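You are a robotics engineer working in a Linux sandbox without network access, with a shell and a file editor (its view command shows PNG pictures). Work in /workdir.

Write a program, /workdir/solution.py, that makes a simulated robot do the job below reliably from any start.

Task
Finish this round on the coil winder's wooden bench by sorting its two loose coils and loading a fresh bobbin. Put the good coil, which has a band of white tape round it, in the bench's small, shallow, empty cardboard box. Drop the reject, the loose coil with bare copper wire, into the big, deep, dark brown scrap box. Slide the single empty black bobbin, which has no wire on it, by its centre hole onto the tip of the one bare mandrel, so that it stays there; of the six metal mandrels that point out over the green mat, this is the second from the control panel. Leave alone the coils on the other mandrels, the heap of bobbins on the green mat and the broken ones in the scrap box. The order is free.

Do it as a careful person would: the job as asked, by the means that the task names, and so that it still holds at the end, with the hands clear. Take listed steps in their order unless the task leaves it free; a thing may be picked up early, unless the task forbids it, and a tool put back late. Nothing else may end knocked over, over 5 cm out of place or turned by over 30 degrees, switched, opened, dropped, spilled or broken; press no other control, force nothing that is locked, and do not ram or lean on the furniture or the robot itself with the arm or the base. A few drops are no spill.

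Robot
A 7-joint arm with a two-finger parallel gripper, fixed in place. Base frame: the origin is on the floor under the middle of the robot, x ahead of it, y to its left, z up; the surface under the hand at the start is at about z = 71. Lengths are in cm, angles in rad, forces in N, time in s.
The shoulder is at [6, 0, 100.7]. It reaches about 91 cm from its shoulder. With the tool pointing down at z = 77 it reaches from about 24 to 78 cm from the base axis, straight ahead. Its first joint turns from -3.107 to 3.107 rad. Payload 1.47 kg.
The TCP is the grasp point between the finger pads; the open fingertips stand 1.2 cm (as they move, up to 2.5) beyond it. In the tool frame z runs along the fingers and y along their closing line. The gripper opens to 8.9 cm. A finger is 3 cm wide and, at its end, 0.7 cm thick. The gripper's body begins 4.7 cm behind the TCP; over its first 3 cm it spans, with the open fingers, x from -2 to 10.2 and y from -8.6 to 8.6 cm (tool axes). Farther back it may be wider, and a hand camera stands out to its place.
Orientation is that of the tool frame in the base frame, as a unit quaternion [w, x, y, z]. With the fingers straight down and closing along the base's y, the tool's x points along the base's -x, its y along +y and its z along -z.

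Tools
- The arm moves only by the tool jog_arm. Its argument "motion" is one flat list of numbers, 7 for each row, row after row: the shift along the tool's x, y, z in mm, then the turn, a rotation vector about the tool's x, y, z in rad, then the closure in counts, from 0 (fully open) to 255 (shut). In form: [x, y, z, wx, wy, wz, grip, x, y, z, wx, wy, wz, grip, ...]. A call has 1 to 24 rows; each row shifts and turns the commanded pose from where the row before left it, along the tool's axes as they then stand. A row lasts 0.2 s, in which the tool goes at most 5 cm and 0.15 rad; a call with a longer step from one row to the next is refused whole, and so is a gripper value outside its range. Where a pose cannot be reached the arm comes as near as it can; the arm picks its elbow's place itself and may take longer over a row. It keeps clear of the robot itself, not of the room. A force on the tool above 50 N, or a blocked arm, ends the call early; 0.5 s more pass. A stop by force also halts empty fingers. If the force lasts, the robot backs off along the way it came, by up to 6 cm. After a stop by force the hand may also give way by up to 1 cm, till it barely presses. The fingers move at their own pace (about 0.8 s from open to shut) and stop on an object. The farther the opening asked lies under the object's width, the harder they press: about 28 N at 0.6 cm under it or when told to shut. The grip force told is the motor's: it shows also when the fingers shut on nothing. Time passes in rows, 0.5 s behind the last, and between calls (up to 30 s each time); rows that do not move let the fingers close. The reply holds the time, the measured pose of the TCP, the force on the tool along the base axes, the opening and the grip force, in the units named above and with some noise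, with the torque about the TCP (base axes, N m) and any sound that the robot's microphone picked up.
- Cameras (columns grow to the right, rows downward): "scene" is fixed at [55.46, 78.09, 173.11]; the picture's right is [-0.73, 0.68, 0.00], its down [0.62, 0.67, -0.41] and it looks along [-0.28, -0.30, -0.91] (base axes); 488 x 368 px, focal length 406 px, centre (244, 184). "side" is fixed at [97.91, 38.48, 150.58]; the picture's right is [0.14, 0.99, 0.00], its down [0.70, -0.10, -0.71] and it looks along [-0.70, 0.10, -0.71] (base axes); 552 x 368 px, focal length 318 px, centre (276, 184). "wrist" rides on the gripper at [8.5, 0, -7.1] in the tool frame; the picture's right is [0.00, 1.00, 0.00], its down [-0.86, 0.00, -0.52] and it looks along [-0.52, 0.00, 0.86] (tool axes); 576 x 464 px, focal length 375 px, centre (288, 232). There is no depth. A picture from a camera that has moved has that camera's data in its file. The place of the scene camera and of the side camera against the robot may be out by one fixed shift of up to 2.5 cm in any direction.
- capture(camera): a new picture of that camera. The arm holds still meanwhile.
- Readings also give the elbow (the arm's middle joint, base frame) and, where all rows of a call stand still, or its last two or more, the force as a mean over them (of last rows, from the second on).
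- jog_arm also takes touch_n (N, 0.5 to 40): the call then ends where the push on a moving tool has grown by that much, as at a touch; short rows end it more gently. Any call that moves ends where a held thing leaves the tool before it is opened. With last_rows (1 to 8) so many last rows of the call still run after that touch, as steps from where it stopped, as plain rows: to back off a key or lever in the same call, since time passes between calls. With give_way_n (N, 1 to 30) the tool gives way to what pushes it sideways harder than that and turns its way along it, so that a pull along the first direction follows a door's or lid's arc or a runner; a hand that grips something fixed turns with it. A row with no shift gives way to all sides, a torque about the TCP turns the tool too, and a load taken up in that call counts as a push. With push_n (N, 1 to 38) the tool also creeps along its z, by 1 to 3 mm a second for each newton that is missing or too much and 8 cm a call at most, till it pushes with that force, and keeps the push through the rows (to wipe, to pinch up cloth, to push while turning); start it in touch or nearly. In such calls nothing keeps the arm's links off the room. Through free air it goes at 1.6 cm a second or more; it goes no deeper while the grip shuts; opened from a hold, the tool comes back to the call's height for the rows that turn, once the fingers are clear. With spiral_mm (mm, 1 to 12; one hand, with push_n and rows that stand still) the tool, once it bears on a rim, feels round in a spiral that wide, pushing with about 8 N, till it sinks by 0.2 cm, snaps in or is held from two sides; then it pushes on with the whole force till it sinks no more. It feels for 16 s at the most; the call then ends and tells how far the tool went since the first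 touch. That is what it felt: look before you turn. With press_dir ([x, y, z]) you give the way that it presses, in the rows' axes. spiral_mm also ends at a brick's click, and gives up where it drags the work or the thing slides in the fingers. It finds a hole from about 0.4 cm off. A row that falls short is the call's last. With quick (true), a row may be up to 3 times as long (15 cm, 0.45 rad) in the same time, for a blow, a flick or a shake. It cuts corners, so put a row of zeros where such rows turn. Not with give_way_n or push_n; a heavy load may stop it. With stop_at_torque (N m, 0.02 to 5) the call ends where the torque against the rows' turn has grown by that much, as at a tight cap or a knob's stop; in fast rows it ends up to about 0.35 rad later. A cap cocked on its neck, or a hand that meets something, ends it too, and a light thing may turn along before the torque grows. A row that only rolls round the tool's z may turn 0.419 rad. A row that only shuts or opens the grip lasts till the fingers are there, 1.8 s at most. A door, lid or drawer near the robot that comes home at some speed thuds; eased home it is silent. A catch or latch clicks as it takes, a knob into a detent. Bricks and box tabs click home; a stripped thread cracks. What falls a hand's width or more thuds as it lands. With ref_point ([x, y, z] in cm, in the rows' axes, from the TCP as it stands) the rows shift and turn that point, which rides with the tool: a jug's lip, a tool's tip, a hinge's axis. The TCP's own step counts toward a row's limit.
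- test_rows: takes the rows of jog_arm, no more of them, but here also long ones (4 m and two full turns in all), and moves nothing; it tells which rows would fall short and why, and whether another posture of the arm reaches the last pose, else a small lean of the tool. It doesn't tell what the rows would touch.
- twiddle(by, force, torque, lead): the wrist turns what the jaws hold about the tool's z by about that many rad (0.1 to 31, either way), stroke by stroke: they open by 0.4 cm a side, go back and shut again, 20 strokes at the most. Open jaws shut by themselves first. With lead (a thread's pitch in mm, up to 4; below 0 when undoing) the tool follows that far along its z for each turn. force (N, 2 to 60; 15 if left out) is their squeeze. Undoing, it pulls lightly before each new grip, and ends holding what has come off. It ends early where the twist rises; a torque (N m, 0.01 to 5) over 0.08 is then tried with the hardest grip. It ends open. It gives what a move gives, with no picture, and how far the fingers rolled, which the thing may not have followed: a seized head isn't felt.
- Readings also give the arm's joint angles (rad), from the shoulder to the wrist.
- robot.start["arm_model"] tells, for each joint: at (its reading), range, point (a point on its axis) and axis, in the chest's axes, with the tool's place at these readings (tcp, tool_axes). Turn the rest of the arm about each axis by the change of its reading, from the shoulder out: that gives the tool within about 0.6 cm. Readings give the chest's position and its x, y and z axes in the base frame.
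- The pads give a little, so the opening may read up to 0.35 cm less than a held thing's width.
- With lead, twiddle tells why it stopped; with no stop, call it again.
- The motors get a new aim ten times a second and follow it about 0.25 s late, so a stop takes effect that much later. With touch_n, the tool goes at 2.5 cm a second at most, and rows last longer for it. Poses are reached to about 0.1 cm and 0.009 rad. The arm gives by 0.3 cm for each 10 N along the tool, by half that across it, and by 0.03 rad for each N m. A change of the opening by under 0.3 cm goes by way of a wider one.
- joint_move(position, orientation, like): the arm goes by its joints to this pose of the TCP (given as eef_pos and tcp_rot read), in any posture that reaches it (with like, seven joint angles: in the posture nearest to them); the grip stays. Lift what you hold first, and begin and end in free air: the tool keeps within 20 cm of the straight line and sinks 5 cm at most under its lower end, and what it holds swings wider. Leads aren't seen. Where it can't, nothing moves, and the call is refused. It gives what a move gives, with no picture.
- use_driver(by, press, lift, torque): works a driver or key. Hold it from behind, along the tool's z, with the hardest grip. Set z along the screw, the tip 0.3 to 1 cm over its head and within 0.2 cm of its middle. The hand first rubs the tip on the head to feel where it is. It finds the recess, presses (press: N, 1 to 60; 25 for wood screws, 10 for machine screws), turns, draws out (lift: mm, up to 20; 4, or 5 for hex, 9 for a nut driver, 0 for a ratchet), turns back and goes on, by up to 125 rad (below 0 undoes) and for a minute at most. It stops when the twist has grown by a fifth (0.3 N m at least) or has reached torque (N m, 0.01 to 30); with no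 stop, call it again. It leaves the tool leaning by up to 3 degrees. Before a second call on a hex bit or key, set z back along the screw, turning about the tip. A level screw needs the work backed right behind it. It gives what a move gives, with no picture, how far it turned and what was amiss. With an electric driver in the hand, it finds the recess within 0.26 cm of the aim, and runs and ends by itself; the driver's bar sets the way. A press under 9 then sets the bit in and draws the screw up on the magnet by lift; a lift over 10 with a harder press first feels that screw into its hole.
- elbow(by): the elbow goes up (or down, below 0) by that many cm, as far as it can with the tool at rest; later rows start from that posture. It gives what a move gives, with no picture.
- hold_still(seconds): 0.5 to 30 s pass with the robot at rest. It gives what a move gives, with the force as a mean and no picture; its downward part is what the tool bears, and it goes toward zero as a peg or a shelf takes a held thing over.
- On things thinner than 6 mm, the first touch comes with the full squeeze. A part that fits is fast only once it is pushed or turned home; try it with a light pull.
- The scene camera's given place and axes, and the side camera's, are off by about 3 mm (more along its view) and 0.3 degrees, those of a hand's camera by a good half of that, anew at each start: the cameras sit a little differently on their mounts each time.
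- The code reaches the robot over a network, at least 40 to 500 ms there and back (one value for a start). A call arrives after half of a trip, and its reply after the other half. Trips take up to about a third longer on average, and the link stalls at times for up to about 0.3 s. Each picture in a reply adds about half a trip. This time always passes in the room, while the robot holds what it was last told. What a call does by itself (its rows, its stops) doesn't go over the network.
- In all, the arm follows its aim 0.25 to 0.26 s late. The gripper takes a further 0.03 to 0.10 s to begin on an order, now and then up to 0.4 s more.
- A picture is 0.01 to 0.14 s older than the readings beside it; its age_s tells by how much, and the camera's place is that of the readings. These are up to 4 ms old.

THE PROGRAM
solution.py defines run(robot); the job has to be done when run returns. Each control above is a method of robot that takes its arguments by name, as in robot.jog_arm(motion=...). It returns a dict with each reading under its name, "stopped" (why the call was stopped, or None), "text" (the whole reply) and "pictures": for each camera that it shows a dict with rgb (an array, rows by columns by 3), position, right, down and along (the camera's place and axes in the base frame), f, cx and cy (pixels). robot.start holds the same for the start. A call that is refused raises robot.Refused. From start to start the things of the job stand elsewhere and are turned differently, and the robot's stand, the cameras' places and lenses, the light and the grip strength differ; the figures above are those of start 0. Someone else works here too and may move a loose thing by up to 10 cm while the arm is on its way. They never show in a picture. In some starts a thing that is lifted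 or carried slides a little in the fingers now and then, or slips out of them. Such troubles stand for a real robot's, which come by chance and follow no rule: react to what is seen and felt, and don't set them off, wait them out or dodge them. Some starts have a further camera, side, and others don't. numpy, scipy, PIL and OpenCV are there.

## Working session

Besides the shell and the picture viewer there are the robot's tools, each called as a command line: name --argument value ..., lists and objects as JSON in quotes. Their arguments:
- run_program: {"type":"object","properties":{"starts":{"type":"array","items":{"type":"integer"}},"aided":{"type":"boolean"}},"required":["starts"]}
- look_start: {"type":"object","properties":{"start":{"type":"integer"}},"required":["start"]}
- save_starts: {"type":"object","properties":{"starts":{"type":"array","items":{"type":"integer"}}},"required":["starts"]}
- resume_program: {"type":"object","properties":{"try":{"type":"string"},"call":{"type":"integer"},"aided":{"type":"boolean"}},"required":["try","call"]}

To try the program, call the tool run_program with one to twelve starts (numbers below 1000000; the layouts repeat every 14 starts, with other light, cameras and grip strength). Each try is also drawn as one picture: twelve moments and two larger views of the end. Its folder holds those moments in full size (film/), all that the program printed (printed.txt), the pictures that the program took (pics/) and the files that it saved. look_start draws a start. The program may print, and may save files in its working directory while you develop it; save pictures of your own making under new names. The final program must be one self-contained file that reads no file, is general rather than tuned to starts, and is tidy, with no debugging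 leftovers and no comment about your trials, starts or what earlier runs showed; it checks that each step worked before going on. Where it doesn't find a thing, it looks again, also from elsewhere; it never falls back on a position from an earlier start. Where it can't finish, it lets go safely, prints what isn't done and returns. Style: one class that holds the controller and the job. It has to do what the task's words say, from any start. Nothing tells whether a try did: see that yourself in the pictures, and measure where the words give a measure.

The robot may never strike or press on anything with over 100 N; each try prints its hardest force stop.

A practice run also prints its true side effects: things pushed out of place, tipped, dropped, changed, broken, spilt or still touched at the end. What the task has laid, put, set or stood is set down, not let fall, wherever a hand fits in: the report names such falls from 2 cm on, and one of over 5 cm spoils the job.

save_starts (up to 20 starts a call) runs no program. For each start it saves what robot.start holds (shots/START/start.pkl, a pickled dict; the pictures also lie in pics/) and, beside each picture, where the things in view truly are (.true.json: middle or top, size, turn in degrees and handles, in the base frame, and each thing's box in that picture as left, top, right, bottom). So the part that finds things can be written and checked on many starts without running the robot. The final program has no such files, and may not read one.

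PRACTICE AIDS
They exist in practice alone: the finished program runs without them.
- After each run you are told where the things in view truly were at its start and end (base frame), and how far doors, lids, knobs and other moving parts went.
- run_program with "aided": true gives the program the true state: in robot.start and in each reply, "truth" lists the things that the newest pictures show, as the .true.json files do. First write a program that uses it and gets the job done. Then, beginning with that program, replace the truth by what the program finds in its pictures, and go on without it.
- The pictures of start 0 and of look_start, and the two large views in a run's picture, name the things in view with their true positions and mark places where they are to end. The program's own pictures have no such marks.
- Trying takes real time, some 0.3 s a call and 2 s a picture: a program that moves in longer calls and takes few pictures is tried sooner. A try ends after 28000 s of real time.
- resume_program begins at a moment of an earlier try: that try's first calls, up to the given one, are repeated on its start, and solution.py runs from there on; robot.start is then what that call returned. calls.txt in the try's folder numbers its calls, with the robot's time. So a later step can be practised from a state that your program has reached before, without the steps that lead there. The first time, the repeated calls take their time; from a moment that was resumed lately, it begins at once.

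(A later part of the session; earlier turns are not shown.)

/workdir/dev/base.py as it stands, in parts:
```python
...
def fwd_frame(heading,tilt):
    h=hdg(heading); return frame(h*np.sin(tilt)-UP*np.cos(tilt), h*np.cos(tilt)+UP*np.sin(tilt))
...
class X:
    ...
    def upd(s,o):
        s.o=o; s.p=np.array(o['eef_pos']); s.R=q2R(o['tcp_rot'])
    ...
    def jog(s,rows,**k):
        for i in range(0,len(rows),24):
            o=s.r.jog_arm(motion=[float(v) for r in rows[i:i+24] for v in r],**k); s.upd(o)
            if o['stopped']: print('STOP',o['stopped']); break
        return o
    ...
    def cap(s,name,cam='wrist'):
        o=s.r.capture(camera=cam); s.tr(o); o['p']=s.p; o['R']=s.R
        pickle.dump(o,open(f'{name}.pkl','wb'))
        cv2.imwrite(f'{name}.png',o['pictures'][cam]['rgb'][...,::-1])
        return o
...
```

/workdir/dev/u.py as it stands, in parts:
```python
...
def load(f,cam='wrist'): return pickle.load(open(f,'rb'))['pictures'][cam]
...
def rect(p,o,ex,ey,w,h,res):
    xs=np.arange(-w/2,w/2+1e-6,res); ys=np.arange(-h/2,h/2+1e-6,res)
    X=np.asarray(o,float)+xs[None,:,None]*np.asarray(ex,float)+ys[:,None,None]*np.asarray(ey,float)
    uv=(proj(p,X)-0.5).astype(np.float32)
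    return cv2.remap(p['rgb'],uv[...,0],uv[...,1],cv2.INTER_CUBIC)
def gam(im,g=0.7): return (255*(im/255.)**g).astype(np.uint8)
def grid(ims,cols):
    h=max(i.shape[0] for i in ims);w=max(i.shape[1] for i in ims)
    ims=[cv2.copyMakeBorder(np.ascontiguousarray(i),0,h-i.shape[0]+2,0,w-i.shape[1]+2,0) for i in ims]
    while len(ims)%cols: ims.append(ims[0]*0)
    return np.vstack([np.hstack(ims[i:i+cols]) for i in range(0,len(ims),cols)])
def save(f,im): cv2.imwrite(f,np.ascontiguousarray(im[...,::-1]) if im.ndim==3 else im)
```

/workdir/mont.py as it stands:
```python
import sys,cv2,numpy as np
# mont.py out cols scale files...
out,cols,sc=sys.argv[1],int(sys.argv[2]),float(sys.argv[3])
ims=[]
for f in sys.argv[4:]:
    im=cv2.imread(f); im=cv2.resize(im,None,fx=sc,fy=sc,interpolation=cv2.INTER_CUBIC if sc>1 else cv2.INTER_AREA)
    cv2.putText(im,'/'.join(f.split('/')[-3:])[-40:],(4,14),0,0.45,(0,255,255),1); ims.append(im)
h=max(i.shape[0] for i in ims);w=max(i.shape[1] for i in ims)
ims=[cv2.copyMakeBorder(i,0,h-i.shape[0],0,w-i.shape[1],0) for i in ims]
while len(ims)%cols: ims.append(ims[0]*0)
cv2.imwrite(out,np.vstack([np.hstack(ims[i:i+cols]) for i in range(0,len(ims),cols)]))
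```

run_program --starts '[0]' --aided true

```text
start 0: the program ran to its end; ended at 59 s after 51 calls; force stops 0; side effects: none; picture: runs/005_start0/film.png
truly, at the start (base frame, cm): taped coil middle [37.8, 61.4, 71.9], turned -130.0 degrees; empty packing box middle [62.8, 42.0, 74.5], turned 169.0 degrees; loosely wound reject coil middle [20.6, 49.4, 71.9], turned 113.0 degrees; brown scrap box middle [10.2, 72.2, 78.0], turned -97.0 degrees; empty bobbin middle [32.7, 40.2, 71.9], turned 53.0 degrees; second side A mandrel top [37.6, 79.8, 94.1], turned 0.0 degrees
truly, at the end (base frame, cm): taped coil middle [37.8, 61.4, 71.9], turned -130.0 degrees; empty packing box middle [62.8, 42.0, 74.5], turned 169.0 degrees; loosely wound reject coil middle [20.6, 49.4, 71.9], turned 113.0 degrees; brown scrap box middle [10.2, 72.2, 78.0], turned -97.0 degrees; empty bobbin middle [32.7, 40.2, 71.9], turned 53.0 degrees; second side A mandrel top [37.6, 79.8, 94.1], turned 0.0 degrees; started masking tape roll middle [61.6, 59.1, 71.4], turned 0.0 degrees
truly, parts that move: tape strip length turns from 0 (shut) to 110 (open) degrees: -0.1 at the start, -0.1 to -0.1 on the way, -0.1 at the end; tape strip length turns from 0 (shut) to 110 (open) degrees: -0.1 at the start, -0.1 to -0.1 on the way, -0.1 at the end; tape strip length turns from 0 (shut) to 110 (open) degrees: -0.1 at the start, -0.1 to -0.1 on the way, -0.1 at the end; tape strip length turns from 0 (shut) to 110 (open) degrees: -0.1 at the start, -0.1 to -0.1 on the way, -0.1 at the end; tape strip length turns from 0 (shut) to 110 (open) degrees: -0.1 at the start, -0.1 to -0.1 on the way, -0.1 at the end; tape strip length turns from 0 (shut) to 110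 (open) degrees: -0.1 at the start, -0.1 to -0.1 on the way, -0.1 at the end
-0.02 -0.07] [ 0.002 -0.004  0.   ] t 38.5 gap 3.69 [0.4, 0.8, 0.8] None
mv [45.  32.  74.5] err [ 0.    0.01 -0.07] [ 0.002 -0.004  0.   ] t 39.9 gap 3.02 [0.9, -0.3, -0.7] None
STOP stopped in row 7: the force on the tool changed by as much as was asked; the commanded pose now lies on the row's line, as far along as the tool got
touch 170 3.02 [45.05 31.95 73.5 ] [0.1, 0.3, 0.6] stopped in row 7: the force on the tool changed by as much as was asked; the commanded pose now lies on the row's line, as far along as the tool got
  after [44.96 31.98 73.49] [0.7, 0.3, 0.3]
mv [45. 32. 75.] err [ 0.   -0.03 -0.02] [ 0.002 -0.004  0.   ] t 43.7 gap 3.02 [0.0, 0.7, 0.5] None
mv [45.  32.  74.5] err [ 0.04 -0.02  0.05] [ 0.002 -0.004  0.   ] t 45.0 gap 2.39 [0.4, -0.6, -0.2] None
STOP stopped in row 7: the force on the tool changed by as much as was asked; the commanded pose now lies on the row's line, as far along as the tool got
touch 185 2.39 [45.08 31.97 73.52] [0.3, -0.4, 1.3] stopped in row 7: the force on the tool changed by as much as was asked; the commanded pose now lies on the row's line, as far along as the tool got
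  after [45.09 31.97 73.52] [-0.1, -0.6, 0.0]
mv [45. 32. 75.] err [ 0.   -0.03  0.03] [ 0.002 -0.004  0.   ] t 49.0 gap 2.39 [0.3, -0.4, 1.2] None
mv [45.  32.  74.5] err [ 0.   -0.02  0.07] [ 0.002 -0.004  0.   ] t 50.3 gap 1.89 [0.8, 0.7, -0.5] None
STOP stopped in row 7: the force on the tool changed by as much as was asked; the commanded pose now lies on the row's line, as far along as the tool got
touch 200 1.89 [44.93 32.03 73.54] [0.3, -0.7, 1.0] stopped in row 7: the force on the tool changed by as much as was asked; the commanded pose now lies on the row's line, as far along as the tool got
  after [44.93 32.02 73.54] [0.1, -0.5, 0.2]
mv [45. 32. 75.] err [ 0.05 -0.04 -0.04] [ 0.002 -0.004  0.   ] t 54.1 gap 1.89 [0.1, -0.8, -0.1] None
mv [45.  32.  74.5] err [ 0.05 -0.01  0.02] [ 0.002 -0.004  0.   ] t 55.5 gap 0.0 [-0.5, 0.3, -0.4] None
STOP stopped in row 7: the force on the tool changed by as much as was asked; the commanded pose now lies on the row's line, as far along as the tool got
touch 255 0.0 [45.11 31.87 73.44] [-0.6, 0.1, 0.7] stopped in row 7: the force on the tool changed by as much as was asked; the commanded pose now lies on the row's line, as far along as the tool got
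  after [45.04 31.97 73.44] [0.7, 0.5, -0.7]
mv [45. 32. 75.] err [-0.06 -0.08 -0.06] [ 0.002 -0.004  0.002] t 59.4 gap 0.0 [-0.5, 0.5, 0.6] None
```

```bash
cd /workdir; head -c 3500 runs/005_start0/printed.txt
```

```text
mv [ 25.  35. 100.] err [-0.15 -0.01  0.01] [ 0.     0.002 -0.002] t 1.8 gap 8.89 [0.3, -0.2, -0.6] None
mv [ 25.  35. 100.] err [-0.16 -0.01  0.  ] [0. 0. 0.] t 2.5 gap 8.89 [-0.1, 0.5, 0.0] None
mv [ 25.  35. 100.] err [-0.16 -0.01  0.01] [0. 0. 0.] t 3.3 gap 8.89 [0.1, -0.6, 0.8] None
clock: 4.8
eef_pos: [24.84, 34.99, 100.0]
tcp_rot: [0.0, 0.0, 1.0, 0.0]
wrist_force: [-0.3, 0.9, -0.3]
mean force: [-0.17, 0.08, -0.12]
ft_torque: [0.03, 0.02, -0.02]
finger_gap: 8.89
grip_force: 0.0
joint angles: [1.375, -0.274, -0.271, 2.218, -0.079, 1.189, -1.997]
elbow: [6.97, -3.27, 130.3]
chest position: [-0.02, -0.02, 100.7]
chest axes: [[1.0, 0.0, 0.0], [0.0, 1.0, 0.0], [0.0, 0.0, 1.0]]
mv [45. 32. 85.] err [ 0.01  0.02 -0.06] [0. 0. 0.] t 7.4 gap 8.89 [-0.4, 0.2, 0.4] None
mv [45. 32. 85.] err [ 0.    0.02 -0.06] [0. 0. 0.] t 8.2 gap 8.89 [-0.3, 0.7, -1.2] None
mv [45.1 32.  85. ] err [ 0.03  0.02 -0.03] [0. 0. 0.] t 8.9 gap 8.89 [-0.7, -0.2, 0.3] None
mv [45.2 32.  85. ] err [ 0.03 -0.03  0.07] [0. 0. 0.] t 9.7 gap 8.89 [0.8, 0.4, -0.8] None
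mv [45.1 32.  85. ] err [ 0.12 -0.02  0.06] [0. 0. 0.] t 10.5 gap 8.89 [-0.4, -0.3, 0.2] None
mv [45. 32. 85.] err [ 0.06 -0.05  0.03] [0. 0. 0.] t 11.2 gap 8.89 [0.9, -0.4, -0.3] None
mv [45.  32.1 85. ] err [ 0.07 -0.15  0.03] [0. 0. 0.] t 12.0 gap 8.89 [-0.2, -0.3, 0.0] None
mv [45. 32. 85.] err [ 0.07 -0.05  0.03] [0. 0. 0.] t 12.8 gap 8.89 [-1.1, 0.1, -0.4] None
mv [45.  32.  85.1] err [ 0.15 -0.12  0.07] [0. 0. 0.] t 13.5 gap 8.89 [0.6, -0.2, 0.2] None
mv [45. 32. 85.] err [ 0.12 -0.12  0.05] [0. 0. 0.] t 14.3 gap 8.89 [-1.0, -0.1, -0.1] None
mv [45.03 32.   85.  ] err [ 0.09 -0.13  0.05] [0. 0. 0.] t 15.0 gap 8.89 [-0.5, 0.1, 0.2] None
mv [45.06 32.   85.  ] err [ 0.06 -0.13  0.05] [0. 0. 0.] t 15.8 gap 8.89 [0.0, -0.3, 0.5] None
mv [45.  32.  74.5] err [-0.18 -0.01  0.11] [0. 0. 0.] t 17.6 gap 8.89 [-0.6, 0.1, -0.3] None
STOP stopped in row 14: the force on the tool changed by as much as was asked; the commanded pose now lies on the row's line, as far along as the tool got
touch 0 8.89 [45.05 31.96 72.24] [-0.8, 0.3, 0.9] stopped in row 14: the force on the tool changed by as much as was asked; the commanded pose now lies on the row's line, as far along as the tool got
  after [44.96 31.89 72.22] [0.3, -1.0, -0.2]
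mv [45. 32. 75.] err [ 0.03  0.04 -0.06] [ 0.    -0.002  0.   ] t 22.6 gap 8.89 [-0.6, 0.3, -0.5] None
mv [45.  32.  74.5] err [0.02 0.04 0.06] [ 0.002 -0.002  0.   ] t 23.9 gap 6.8 [0.4, -0.4, 0.3] None
STOP stopped in row 10: the force on the tool changed by as much as was asked; the commanded pose now lies on the row's line, as far along as the tool got
touch 60 6.8 [45.1  32.08 72.92] [-0.2, 0.4, 0.9] stopped in row 10: the force on the tool changed by as much as was asked; the commanded pose now lies on the row's line, as far along as the tool got
  after [45.1  32.09 72.92] [-0.5, -1.1, 0.2]
mv [45. 32. 75.] err [-0.16  0.1  -0.02] [ 0.002 -0.002  0.   ] t 28.2 gap 6.8 [-0.2, 0.0, -0.4] None
mv [45.  32.  74.5] err [-0.02  0.07  0.04] [ 0.002 -0.002  0.   ] t 29.6 gap 4.7 [-0.2, -0.2, -0.1] None
STOP stopped in row 8: the force on the tool changed by as much as was asked; the commanded pose now lies on the row's line, as far along as the tool got
touch 120 4.7 [44.96 32.01 73.34] [0.2, -0.6, 1.2] stopped in row 8: the force on the tool changed by as much as was asked; the commanded pose now lies on the row's line, as far along as the tool got
  after [44.97 32.01 73.34] [-0.6, 0.7, 
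```

```bash
cd /workdir; python3 -c "
import sys; sys.path.insert(0,'dev')
from u import *
ims=[]
for k,c,yaw in (('rej',[20.6,49.4,72.9],113),('bob',[32.7,40.2,72.9],53),('tap',[37.8,61.4,72.9],-130)):
    for v in 'abc':
        p=load(f'runs/003_start0/{k}_{v}.pkl'); a=np.radians(yaw)
        im=gam(rect(p,c,[np.cos(a),np.sin(a),0],[np.sin(a),-np.cos(a),0],4,4,0.01)).copy()
        for t in range(0,401,50): cv2.line(im,(t,0),(t,10),(255,0,0)); cv2.line(im,(0,t),(10,t),(255,0,0))
        ims.append(im)
save('pics/a.png',grid(ims,3))
"; cd runs/005_start0; python3 ../../mont.py ../../pics/b.png 3 1 g120.png g170.png g255.png
```

```text
(no output)
```

View /workdir/pics/a.png

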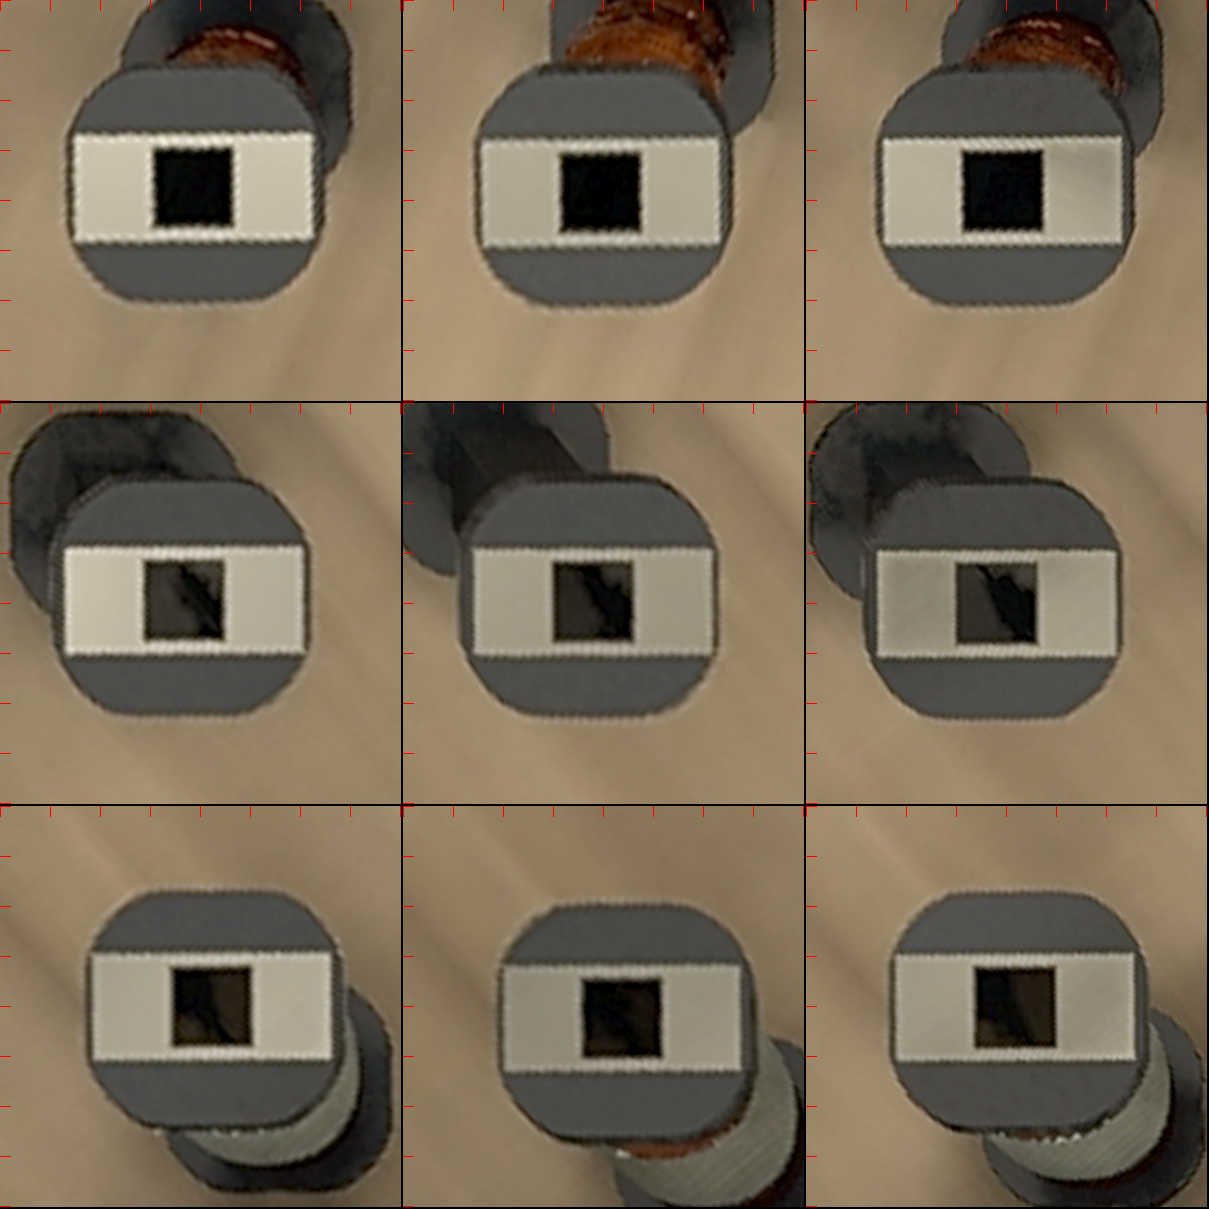

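View /workdir/pics/b.png

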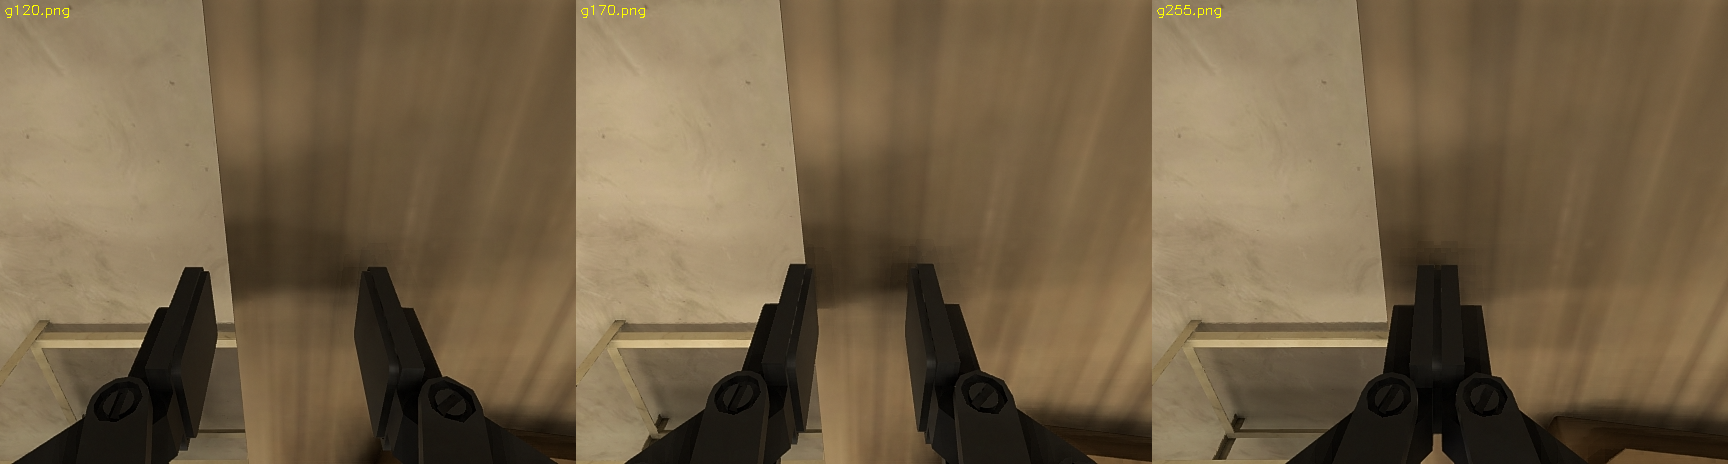

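```bash
cd /workdir; cat >> dev/base.py <<'E'
class Y(X):
    def __init__(s,robot):
        super().__init__(robot); s.cp,s.cR=s.p.copy(),s.R.copy()
    def mv(s,p,R=None,extra=0,step=4.0,ang=0.13,**k):
        R=s.cR if R is None else R
        s.p,s.R=s.cp,s.cR
        rows=s.rows(p,R,step,ang)+[[0]*6+[s.grip]]*extra
        o=s.jog(rows,**k); s.cp,s.cR=np.array(p,float),R
        print('mv',s.cp,'err',s.p-s.cp,'%.3f'%Rot.from_matrix(s.R@s.cR.T).magnitude(),'t',o['clock'],'gap',o['finger_gap'],o['grip_force'],o['wrist_force'],np.array(o['joint angles']))
        if o['stopped']: s.cp=s.p.copy()
        return o
E
cat > dev/e4.py <<'E'
def run(robot):
    s=Y(robot); T=s.truth
    m=np.array(T['second side A mandrel']['top'])-[0,0,.4]
    b=T['empty bobbin']; c=np.array(b['centre']); H=np.pi/2
    R=fwd_frame(np.radians(b['yaw']+90),0)
    s.grip=125
    s.mv([c[0],c[1],90],R); s.mv([c[0],c[1],77],R); s.cap('pre'); s.mv([c[0],c[1],73.58],R,step=1)
    s.grip=255; o=s.mv(s.cp,extra=2); print(o['text']); s.cap('h0')
    s.mv([c[0],c[1],78],R); s.cap('h1')
    s.mv([35,48,95],fwd_frame(H,0.3)); s.cap('h2')
    R=fwd_frame(H,np.pi/2)
    s.mv(m+[0,-14,2],R); s.cap('h3')
    s.mv(m+[0,-7,0],R); s.cap('h4')
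    s.mv(m+[0,-4.2,0],R); s.cap('h5')
    for i in range(8):
        o=s.mv(s.cp+[0,.4,0],step=0.1,touch_n=6,extra=0); 
        if i in (1,3): s.cap(f'i{i}')
        if o['stopped']: break
    s.cap('h6')
    o=robot.jog_arm(motion=[0,0,0,0,0,0,255]*5,push_n=12,spiral_mm=4); print(o['text']); s.upd(o); s.cp=s.p.copy()
    s.cap('h7'); print(s.truth['empty bobbin'])
    s.grip=160; s.mv(s.cp,extra=1); s.mv(s.cp+[0,-5,0],step=1); s.cap('h8'); print(s.truth['empty bobbin'])
E
cat dev/base.py dev/e4.py > solution.py
```

```text
(no output)
```

run_program --starts '[0]' --aided true

```text
start 0: the program ran to its end; ended at 28 s after 25 calls; force stops 0; side effects: none; picture: runs/006_start0/film.png
truly, at the start (base frame, cm): taped coil middle [37.8, 61.4, 71.9], turned -130.0 degrees; empty packing box middle [62.8, 42.0, 74.5], turned 169.0 degrees; loosely wound reject coil middle [20.6, 49.4, 71.9], turned 113.0 degrees; brown scrap box middle [10.2, 72.2, 78.0], turned -97.0 degrees; empty bobbin middle [32.7, 40.2, 71.9], turned 53.0 degrees; second side A mandrel top [37.6, 79.8, 94.1], turned 0.0 degrees
truly, at the end (base frame, cm): taped coil middle [37.8, 61.4, 71.9], turned -130.0 degrees; empty packing box middle [62.8, 42.0, 74.5], turned 169.0 degrees; loosely wound reject coil middle [20.6, 49.4, 71.9], turned 113.0 degrees; brown scrap box middle [10.2, 72.2, 78.0], turned -97.0 degrees; empty bobbin middle [37.6, 78.6, 93.7], turned 1.0 degrees; second side A mandrel top [37.6, 79.8, 94.1], turned 0.0 degrees; wound coil middle [47.6, 79.8, 93.7], turned 0.0 degrees; wound coil middle [27.6, 79.8, 93.7], turned 0.0 degrees; tape strip length middle [38.5, 75.5, 80.0], turned to -0.0 degrees (shut 0.0, open 110.0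); tape strip length middle [37.1, 75.7, 80.0], turned to 0.0 degrees (shut 0.0, open 110.0); tape strip length middle [35.6, 75.8, 80.0], turned to 0.0 degrees (shut 0.0, open 110.0); tape strip length middle [40.0, 75.6, 80.0], turned to -0.0 degrees (shut 0.0, open 110.0); tape strip length middle [38.4, 76.7, 80.0], turned to 0.0 degrees (shut 0.0, open 110.0); tape strip end middle [38.2, 77.5, 80.3], turned to 61.6 degrees (shut 0.0, open 110.0); tape strip length middle [34.0, 75.6, 80.0], turned to 0.0 degrees (shut 0.0, open 110.0); tape strip length middle [36.9, 76.9, 80.0], turned to -0.0 degrees (shut 0.0, open 110.0)
truly, parts that move: tape strip length turns from 0 (shut) to 110 (open) degrees: -0.1 at the start, -0.1 to -0.1 on the way, -0.1 at the end; tape strip end turns from 0 (shut) to 110 (open) degrees: -0 at the start, -0 to 61.6 on the way, 61.6 at the end; turret clamp lever turns from 0 (shut) to 55 (open) degrees: -0 at the start, -0 to -0 on the way, -0 at the end; green start button slides from 0 (shut) to 4 (open) mm: -0 at the start, -0 to -0 on the way, -0 at the end; turret handle turns from 0 (shut) to 180 (open) degrees: 0 at the start, 0 to 0 on the way, 0 at the end; tape strip length turns from 0 (shut) to 110 (open) degrees: -0.1 at the start, -0.1 to -0.1 on the way, -0.1 at the end; tape strip length turns from 0 (shut) to 110 (open) degrees: -0.1 at the start, -0.1 to -0.1 on the way, -0.1 at the end; tape strip length turns from 0 (shut) to 110 (open) degrees: -0.1 at the start, -0.1 to -0.1 on the way, -0.1 at the end
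orce: 27.5
joint angles: [1.204, 0.466, -0.211, 2.183, 0.197, 0.511, -1.653]
elbow: [13.49, 16.03, 124.72]
joints allow a turn about the tool's z of: [5.236, -2.269]
chest position: [-0.02, -0.02, 100.7]
chest axes: [[1.0, 0.0, 0.0], [0.0, 1.0, 0.0], [0.0, 0.0, 1.0]]
mv [32.7 40.2 78. ] err [ 0.04 -0.07  0.07] 0.003 t 9.5 gap 2.56 28.0 [0.2, 0.3, 0.0] [ 1.22  0.35 -0.23  2.19  0.14  0.61 -1.61]
mv [35. 48. 95.] err [ 0.13 -0.06 -0.02] 0.007 t 11.8 gap 2.56 27.7 [-0.1, 0.4, 0.3] [ 1.23  0.16 -0.27  1.99  0.31  0.77 -0.8 ]
mv [37.6 65.8 95.7] err [0.14 0.07 0.  ] 0.004 t 14.7 gap 2.56 27.5 [1.0, -0.3, -0.6] [ 0.97  0.6   0.    1.79  2.39  0.98 -2.66]
mv [37.6 72.8 93.7] err [-0.03 -0.13  0.05] 0.006 t 15.8 gap 2.56 27.8 [0.2, -1.2, -0.2] [ 1.03  0.81  0.02  1.49  2.42  0.87 -2.63]
mv [37.6 75.6 93.7] err [ 0.07 -0.26  0.06] 0.004 t 16.9 gap 2.56 27.7 [-0.3, 0.5, 0.5] [ 1.06  0.89  0.02  1.35  2.41  0.81 -2.6 ]
mv [37.6 76.  93.7] err [ 0.02 -0.14  0.07] 0.003 t 18.5 gap 2.56 28.2 [0.1, -4.3, 1.8] [ 1.06  0.9   0.02  1.32  2.41  0.8  -2.59]
STOP stopped in row 3: the force on the tool changed by as much as was asked; the commanded pose now lies on the row's line, as far along as the tool got
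mv [37.6 76.4 93.7] err [ 0.01 -0.54  0.05] 0.005 t 19.7 gap 2.56 27.8 [-0.2, -1.4, 0.0] [ 1.06  0.9   0.02  1.32  2.41  0.79 -2.59]
clock: 25.0
eef_pos: [37.66, 76.49, 94.04]
tcp_rot: [-0.501, 0.5, 0.505, 0.495]
wrist_force: [-0.5, -0.8, 0.2]
mean force: [-1.58, -7.46, -0.31]
ft_torque: [-0.01, 0.02, 0.0]
finger_gap: 2.56
grip_force: 28.2
joint angles: [1.07, 0.916, 0.017, 1.279, 2.377, 0.766, -2.557]
elbow: [18.72, 23.07, 114.5]
joints allow a turn about the tool's z of: [6.109, -1.222]
the tool went since the first touch: [0.0, 0.61, 0.31]
chest position: [-0.02, -0.02, 100.7]
chest axes: [[1.0, 0.0, 0.0], [0.0, 1.0, 0.0], [0.0, 0.0, 1.0]]
stopped in row 5: it sank and bears again, or is held from two sides; the commanded pose is now the measured one
{'name': 'empty bobbin', 'centre': [42.5, 95.8, 83.1], 'size': [2.6, 2.4, 1.9], 'yaw': -156.0, 'tilt': 97, 'foot_top_z': [81.4, 84.8]}
mv [37.66 76.49 94.04] err [0. 0. 0.] 0.013 t 26.3 gap 3.36 0.1 [0.2, 0.2, -0.8] [ 1.07  0.92  0.02  1.28  2.38  0.77 -2.56]
mv [37.66 71.49 94.04] err [-0.04 -0.01  0.1 ] 0.014 t 27.8 gap 3.36 0.0 [-0.5, -0.4, -0.3] [ 1.01  0.76  0.02  1.54  2.39  0.87 -2.62]
{'name': 'empty bobbin', 'centre': [37.6, 78.6, 93.7], 'size': [2.6, 2.4, 1.9], 'yaw': 1.0, 'tilt': 90, 'foot_top_z': [92.5, 94.9]}
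```

```bash
cd /workdir/runs/006_start0; head -c 3000 printed.txt; python3 ../../mont.py ../../pics/a.png 4 0.85 pre.png h?.png i?.png
```

```text
mv [32.7 40.2 90. ] err [-0.26 -0.06 -0.06] 0.002 t 3.1 gap 4.56 0.0 [0.3, 0.5, 0.5] [ 1.23  0.12 -0.25  2.11  0.04  0.92 -1.54]
mv [32.7 40.2 77. ] err [ 0.   -0.07  0.04] 0.003 t 4.5 gap 4.56 0.0 [0.5, 0.1, 0.0] [ 1.23  0.38 -0.25  2.19  0.17  0.59 -1.63]
mv [32.7  40.2  73.58] err [-0.06  0.05  0.11] 0.003 t 6.1 gap 4.56 0.1 [0.6, 0.7, -0.4] [ 1.21  0.46 -0.21  2.19  0.2   0.51 -1.65]
mv [32.7  40.2  73.58] err [0.1  0.13 0.14] 0.002 t 8.5 gap 2.56 27.5 [-0.4, 0.3, 1.4] [ 1.2   0.47 -0.21  2.18  0.2   0.51 -1.65]
clock: 8.5
eef_pos: [32.8, 40.33, 73.72]
tcp_rot: [-0.001, 0.317, 0.948, 0.0]
wrist_force: [-0.4, 0.3, 1.4]
mean force: [-0.15, -0.05, 0.44]
ft_torque: [-0.06, 0.05, -0.02]
finger_gap: 2.56
grip_force: 27.5
joint angles: [1.204, 0.466, -0.211, 2.183, 0.197, 0.511, -1.653]
elbow: [13.49, 16.03, 124.72]
joints allow a turn about the tool's z of: [5.236, -2.269]
chest position: [-0.02, -0.02, 100.7]
chest axes: [[1.0, 0.0, 0.0], [0.0, 1.0, 0.0], [0.0, 0.0, 1.0]]
mv [32.7 40.2 78. ] err [ 0.04 -0.07  0.07] 0.003 t 9.5 gap 2.56 28.0 [0.2, 0.3, 0.0] [ 1.22  0.35 -0.23  2.19  0.14  0.61 -1.61]
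mv [35. 48. 95.] err [ 0.13 -0.06 -0.02] 0.007 t 11.8 gap 2.56 27.7 [-0.1, 0.4, 0.3] [ 1.23  0.16 -0.27  1.99  0.31  0.77 -0.8 ]
mv [37.6 65.8 95.7] err [0.14 0.07 0.  ] 0.004 t 14.7 gap 2.56 27.5 [1.0, -0.3, -0.6] [ 0.97  0.6   0.    1.79  2.39  0.98 -2.66]
mv [37.6 72.8 93.7] err [-0.03 -0.13  0.05] 0.006 t 15.8 gap 2.56 27.8 [0.2, -1.2, -0.2] [ 1.03  0.81  0.02  1.49  2.42  0.87 -2.63]
mv [37.6 75.6 93.7] err [ 0.07 -0.26  0.06] 0.004 t 16.9 gap 2.56 27.7 [-0.3, 0.5, 0.5] [ 1.06  0.89  0.02  1.35  2.41  0.81 -2.6 ]
mv [37.6 76.  93.7] err [ 0.02 -0.14  0.07] 0.003 t 18.5 gap 2.56 28.2 [0.1, -4.3, 1.8] [ 1.06  0.9   0.02  1.32  2.41  0.8  -2.59]
STOP stopped in row 3: the force on the tool changed by as much as was asked; the commanded pose now lies on the row's line, as far along as the tool got
mv [37.6 76.4 93.7] err [ 0.01 -0.54  0.05] 0.005 t 19.7 gap 2.56 27.8 [-0.2, -1.4, 0.0] [ 1.06  0.9   0.02  1.32  2.41  0.79 -2.59]
clock: 25.0
eef_pos: [37.66, 76.49, 94.04]
tcp_rot: [-0.501, 0.5, 0.505, 0.495]
wrist_force: [-0.5, -0.8, 0.2]
mean force: [-1.58, -7.46, -0.31]
ft_torque: [-0.01, 0.02, 0.0]
finger_gap: 2.56
grip_force: 28.2
joint angles: [1.07, 0.916, 0.017, 1.279, 2.377, 0.766, -2.557]
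elbow: [18.72, 23.07, 114.5]
joints allow a turn about the tool's z of: [6.109, -1.222]
the tool went since the first touch: [0.0, 0.61, 0.31]
chest position: [-0.02, -0.02, 100.7]
chest axes: [[1.0, 0.0, 0.0], [0.0, 1.0, 0.0], [0.0, 0.0, 1.0]]
stopped in row 5: it sank and bears again, or is held from two sides; the commanded pose is now the measured one
{'name': 'empty bobbin', 'centre': [42.5, 95.8, 83.1], 'size': [2.6, 2.4, 1.9], 'yaw': -156.0, 'tilt': 97, 'foot_top_z': [81.4, 84.8]}
mv [37.66 76.49 94.04] err [0. 0. 0.] 0.013 t 26.3 gap 3.36 0.1 [0.2, 0.2, -0.8] [ 1.07  0.92  0.02  1.28  2.38  0.77 -2.56]
mv [37.66 71.49 94.04] err [-0.04 -0.01  0.1 ] 0.0
```

View /workdir/pics/a.png

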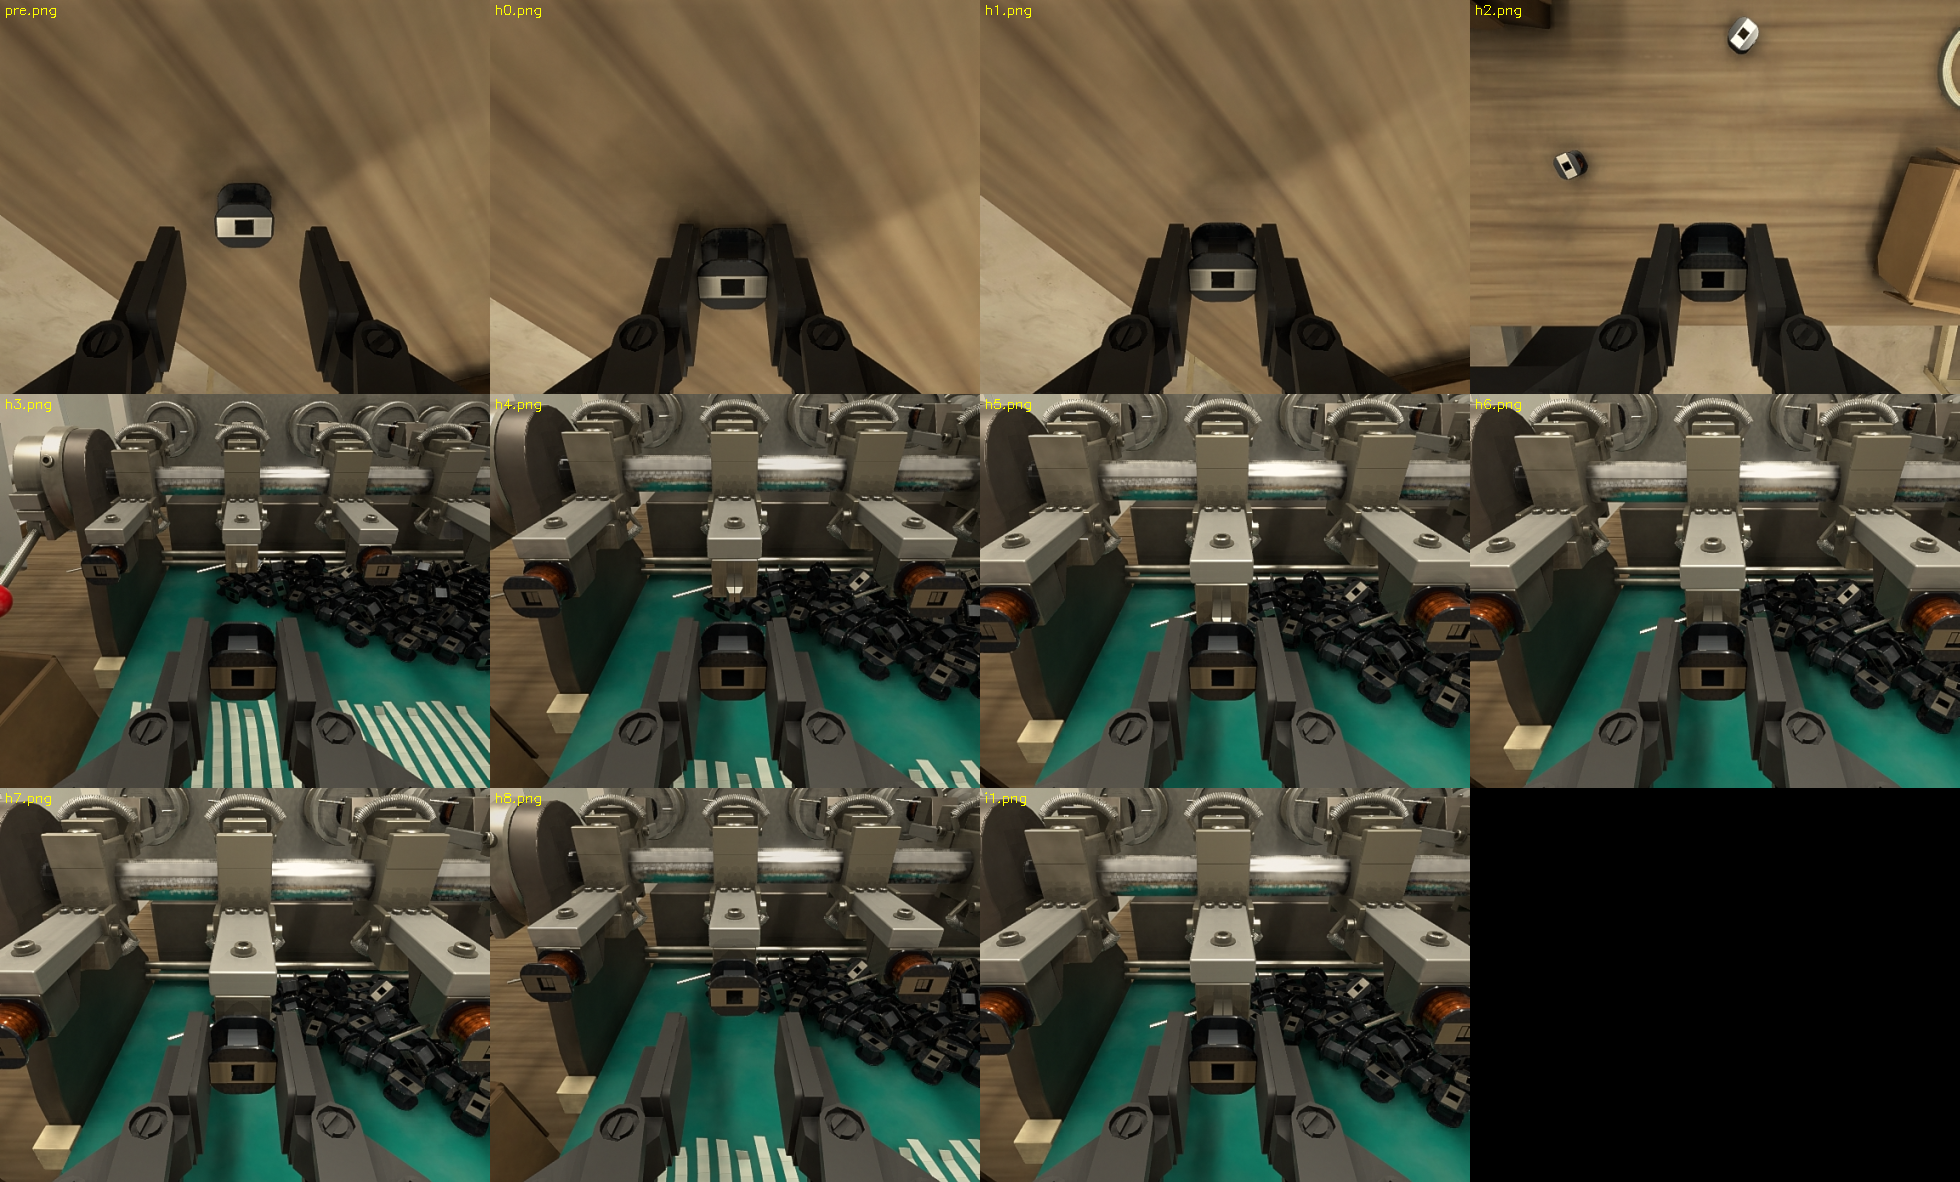

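```bash
cd /workdir; python3 -c "
import sys; sys.path.insert(0,'dev')
from u import *
ims=[]
for k in ['h0','h1','h2','h4','h6','h7']:
    p=load(f'runs/006_start0/{k}.pkl')
    ims.append(cv2.resize(gam(p['rgb'][235:385,218:358],0.5),None,fx=4.5,fy=4.5,interpolation=cv2.INTER_CUBIC))
save('pics/a.png',grid(ims,3))
"; grep -c . runs/006_start0/calls.txt; cat runs/006_start0/calls.txt | head -12; ls runs/006_start0/pics | head
```

```text
25
1 3.1 s jog_arm
2 4.5 s jog_arm
3 4.6 s capture
4 6.1 s jog_arm
5 8.5 s jog_arm
6 8.5 s capture
7 9.5 s jog_arm
8 9.6 s capture
9 11.8 s jog_arm
10 11.9 s capture
11 14.7 s jog_arm
12 14.7 s capture
000_scene.json
000_scene.png
000_side.json
000_side.png
000_wrist.json
000_wrist.png
003_wrist.json
003_wrist.png
007_wrist.json
007_wrist.png
```

View /workdir/pics/a.png

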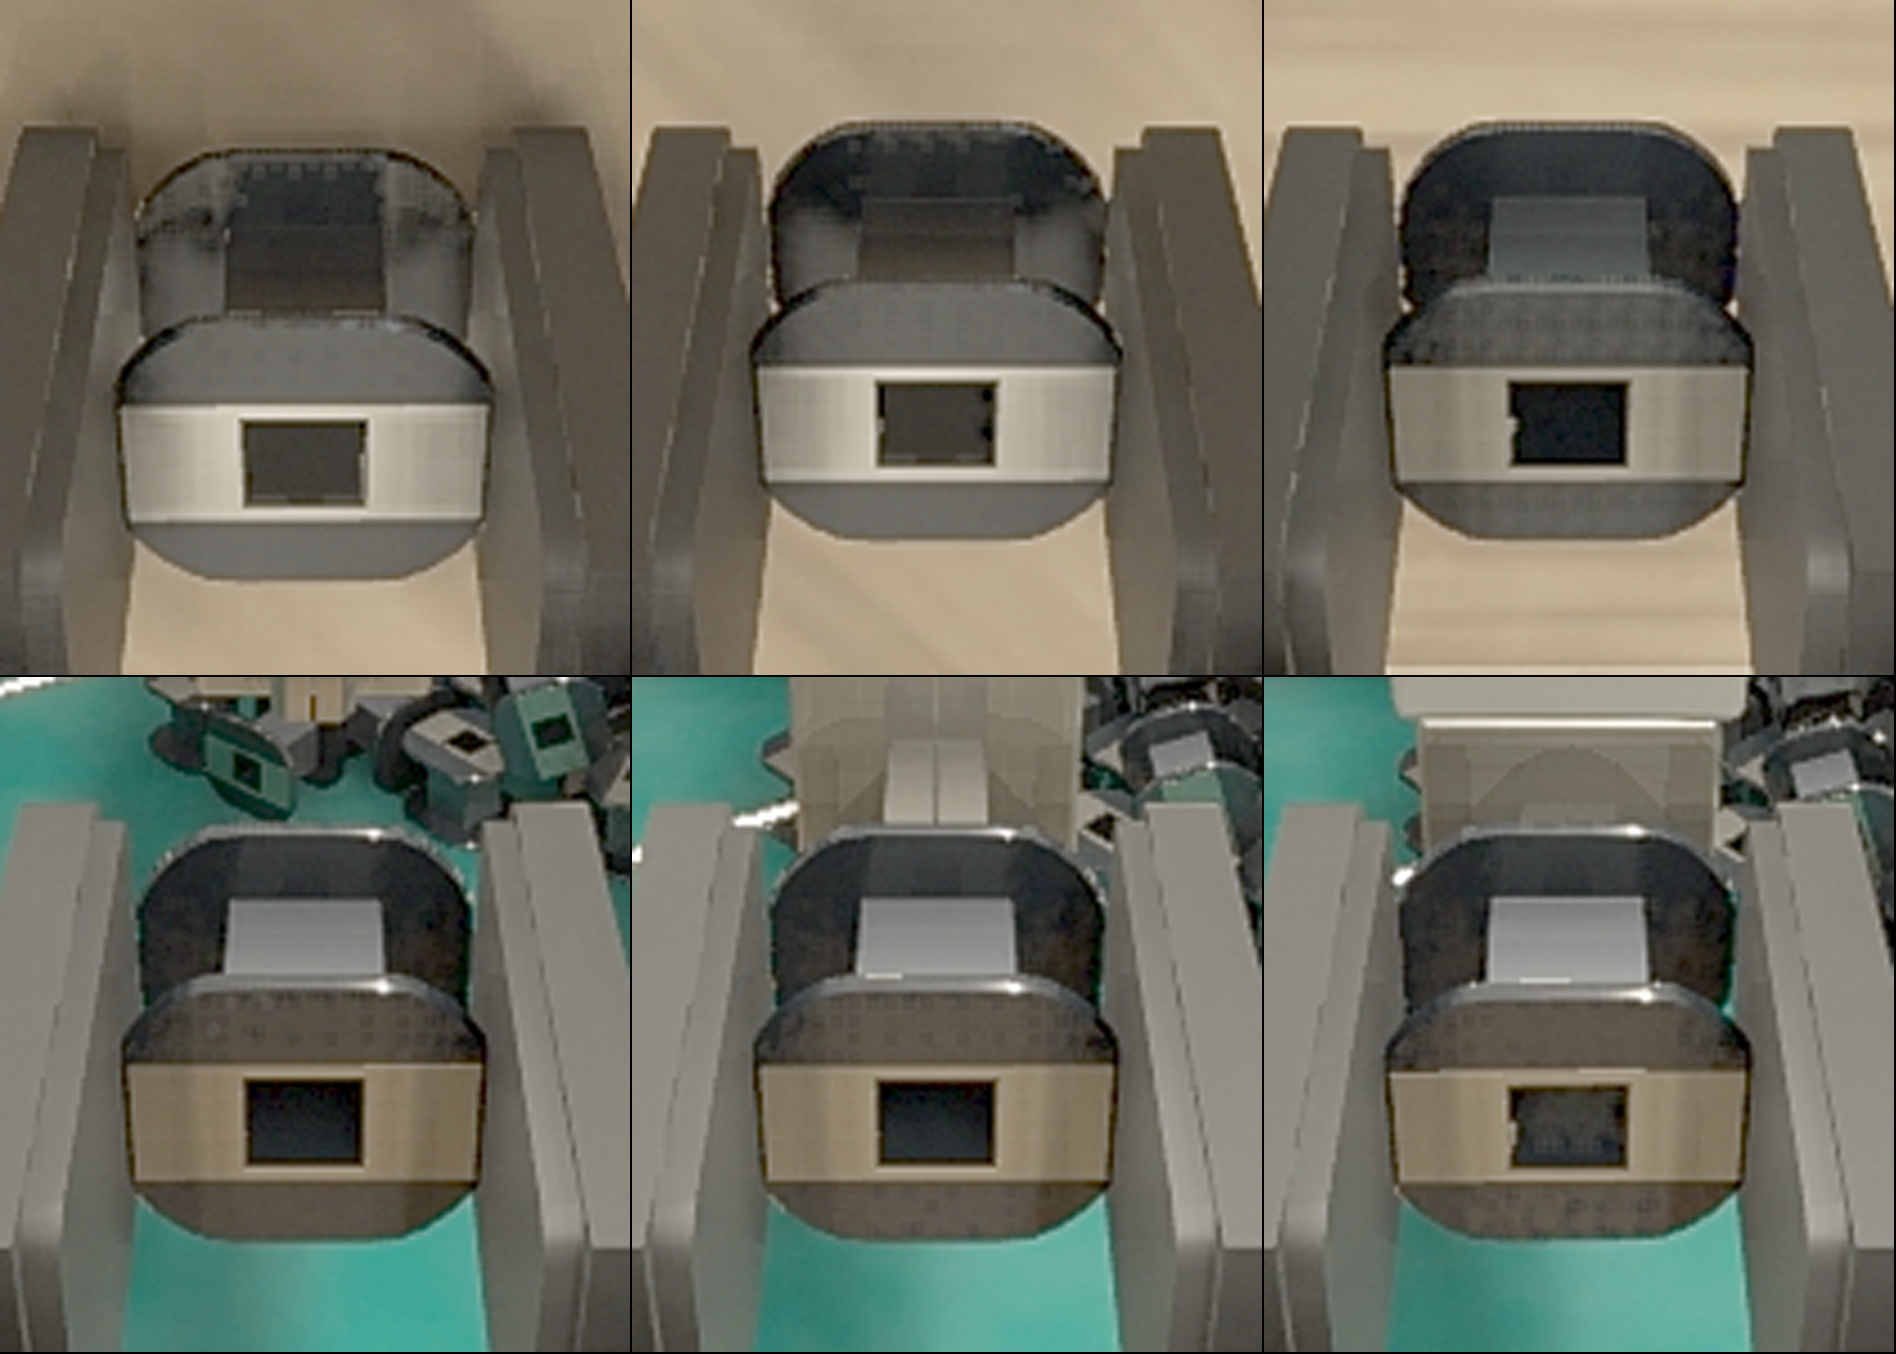

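```bash
cd /workdir; sed -n 12,25p runs/006_start0/calls.txt; cat > dev/e5.py <<'E'
def run(robot):
    s=Y(robot) if 'eef_pos' in robot.start else None
    s.grip=255
    R=fwd_frame(np.pi/2,np.pi/2)
    s.cp=np.array([37.6,75.6,93.7]); s.cR=R
    s.mv([37.55,75.5,93.92])
    for i in range(16):
        o=s.mv(s.cp+[0,.2,0],step=0.1,extra=2); print('   ',s.p,o.get('mean force'),o['ft_torque'])
        if o['stopped'] or np.linalg.norm(o['wrist_force'])>22: break
    s.cap('h7'); print([t for t in s.r.capture(camera='wrist')['truth'] if t['name']=='empty bobbin'][:1])
    s.grip=160; s.mv(s.cp,extra=1); s.mv(s.cp+[0,-5,0],step=1); s.cap('h8'); 
E
cat dev/base.py dev/e5.py > solution.py
```

```text
12 14.7 s capture
13 15.8 s jog_arm
14 15.8 s capture
15 16.9 s jog_arm
16 16.9 s capture
17 18.5 s jog_arm
18 19.7 s jog_arm
19 19.7 s capture
20 19.8 s capture
21 25.0 s jog_arm
22 25.0 s capture
23 26.3 s jog_arm
24 27.8 s jog_arm
25 27.9 s capture
```

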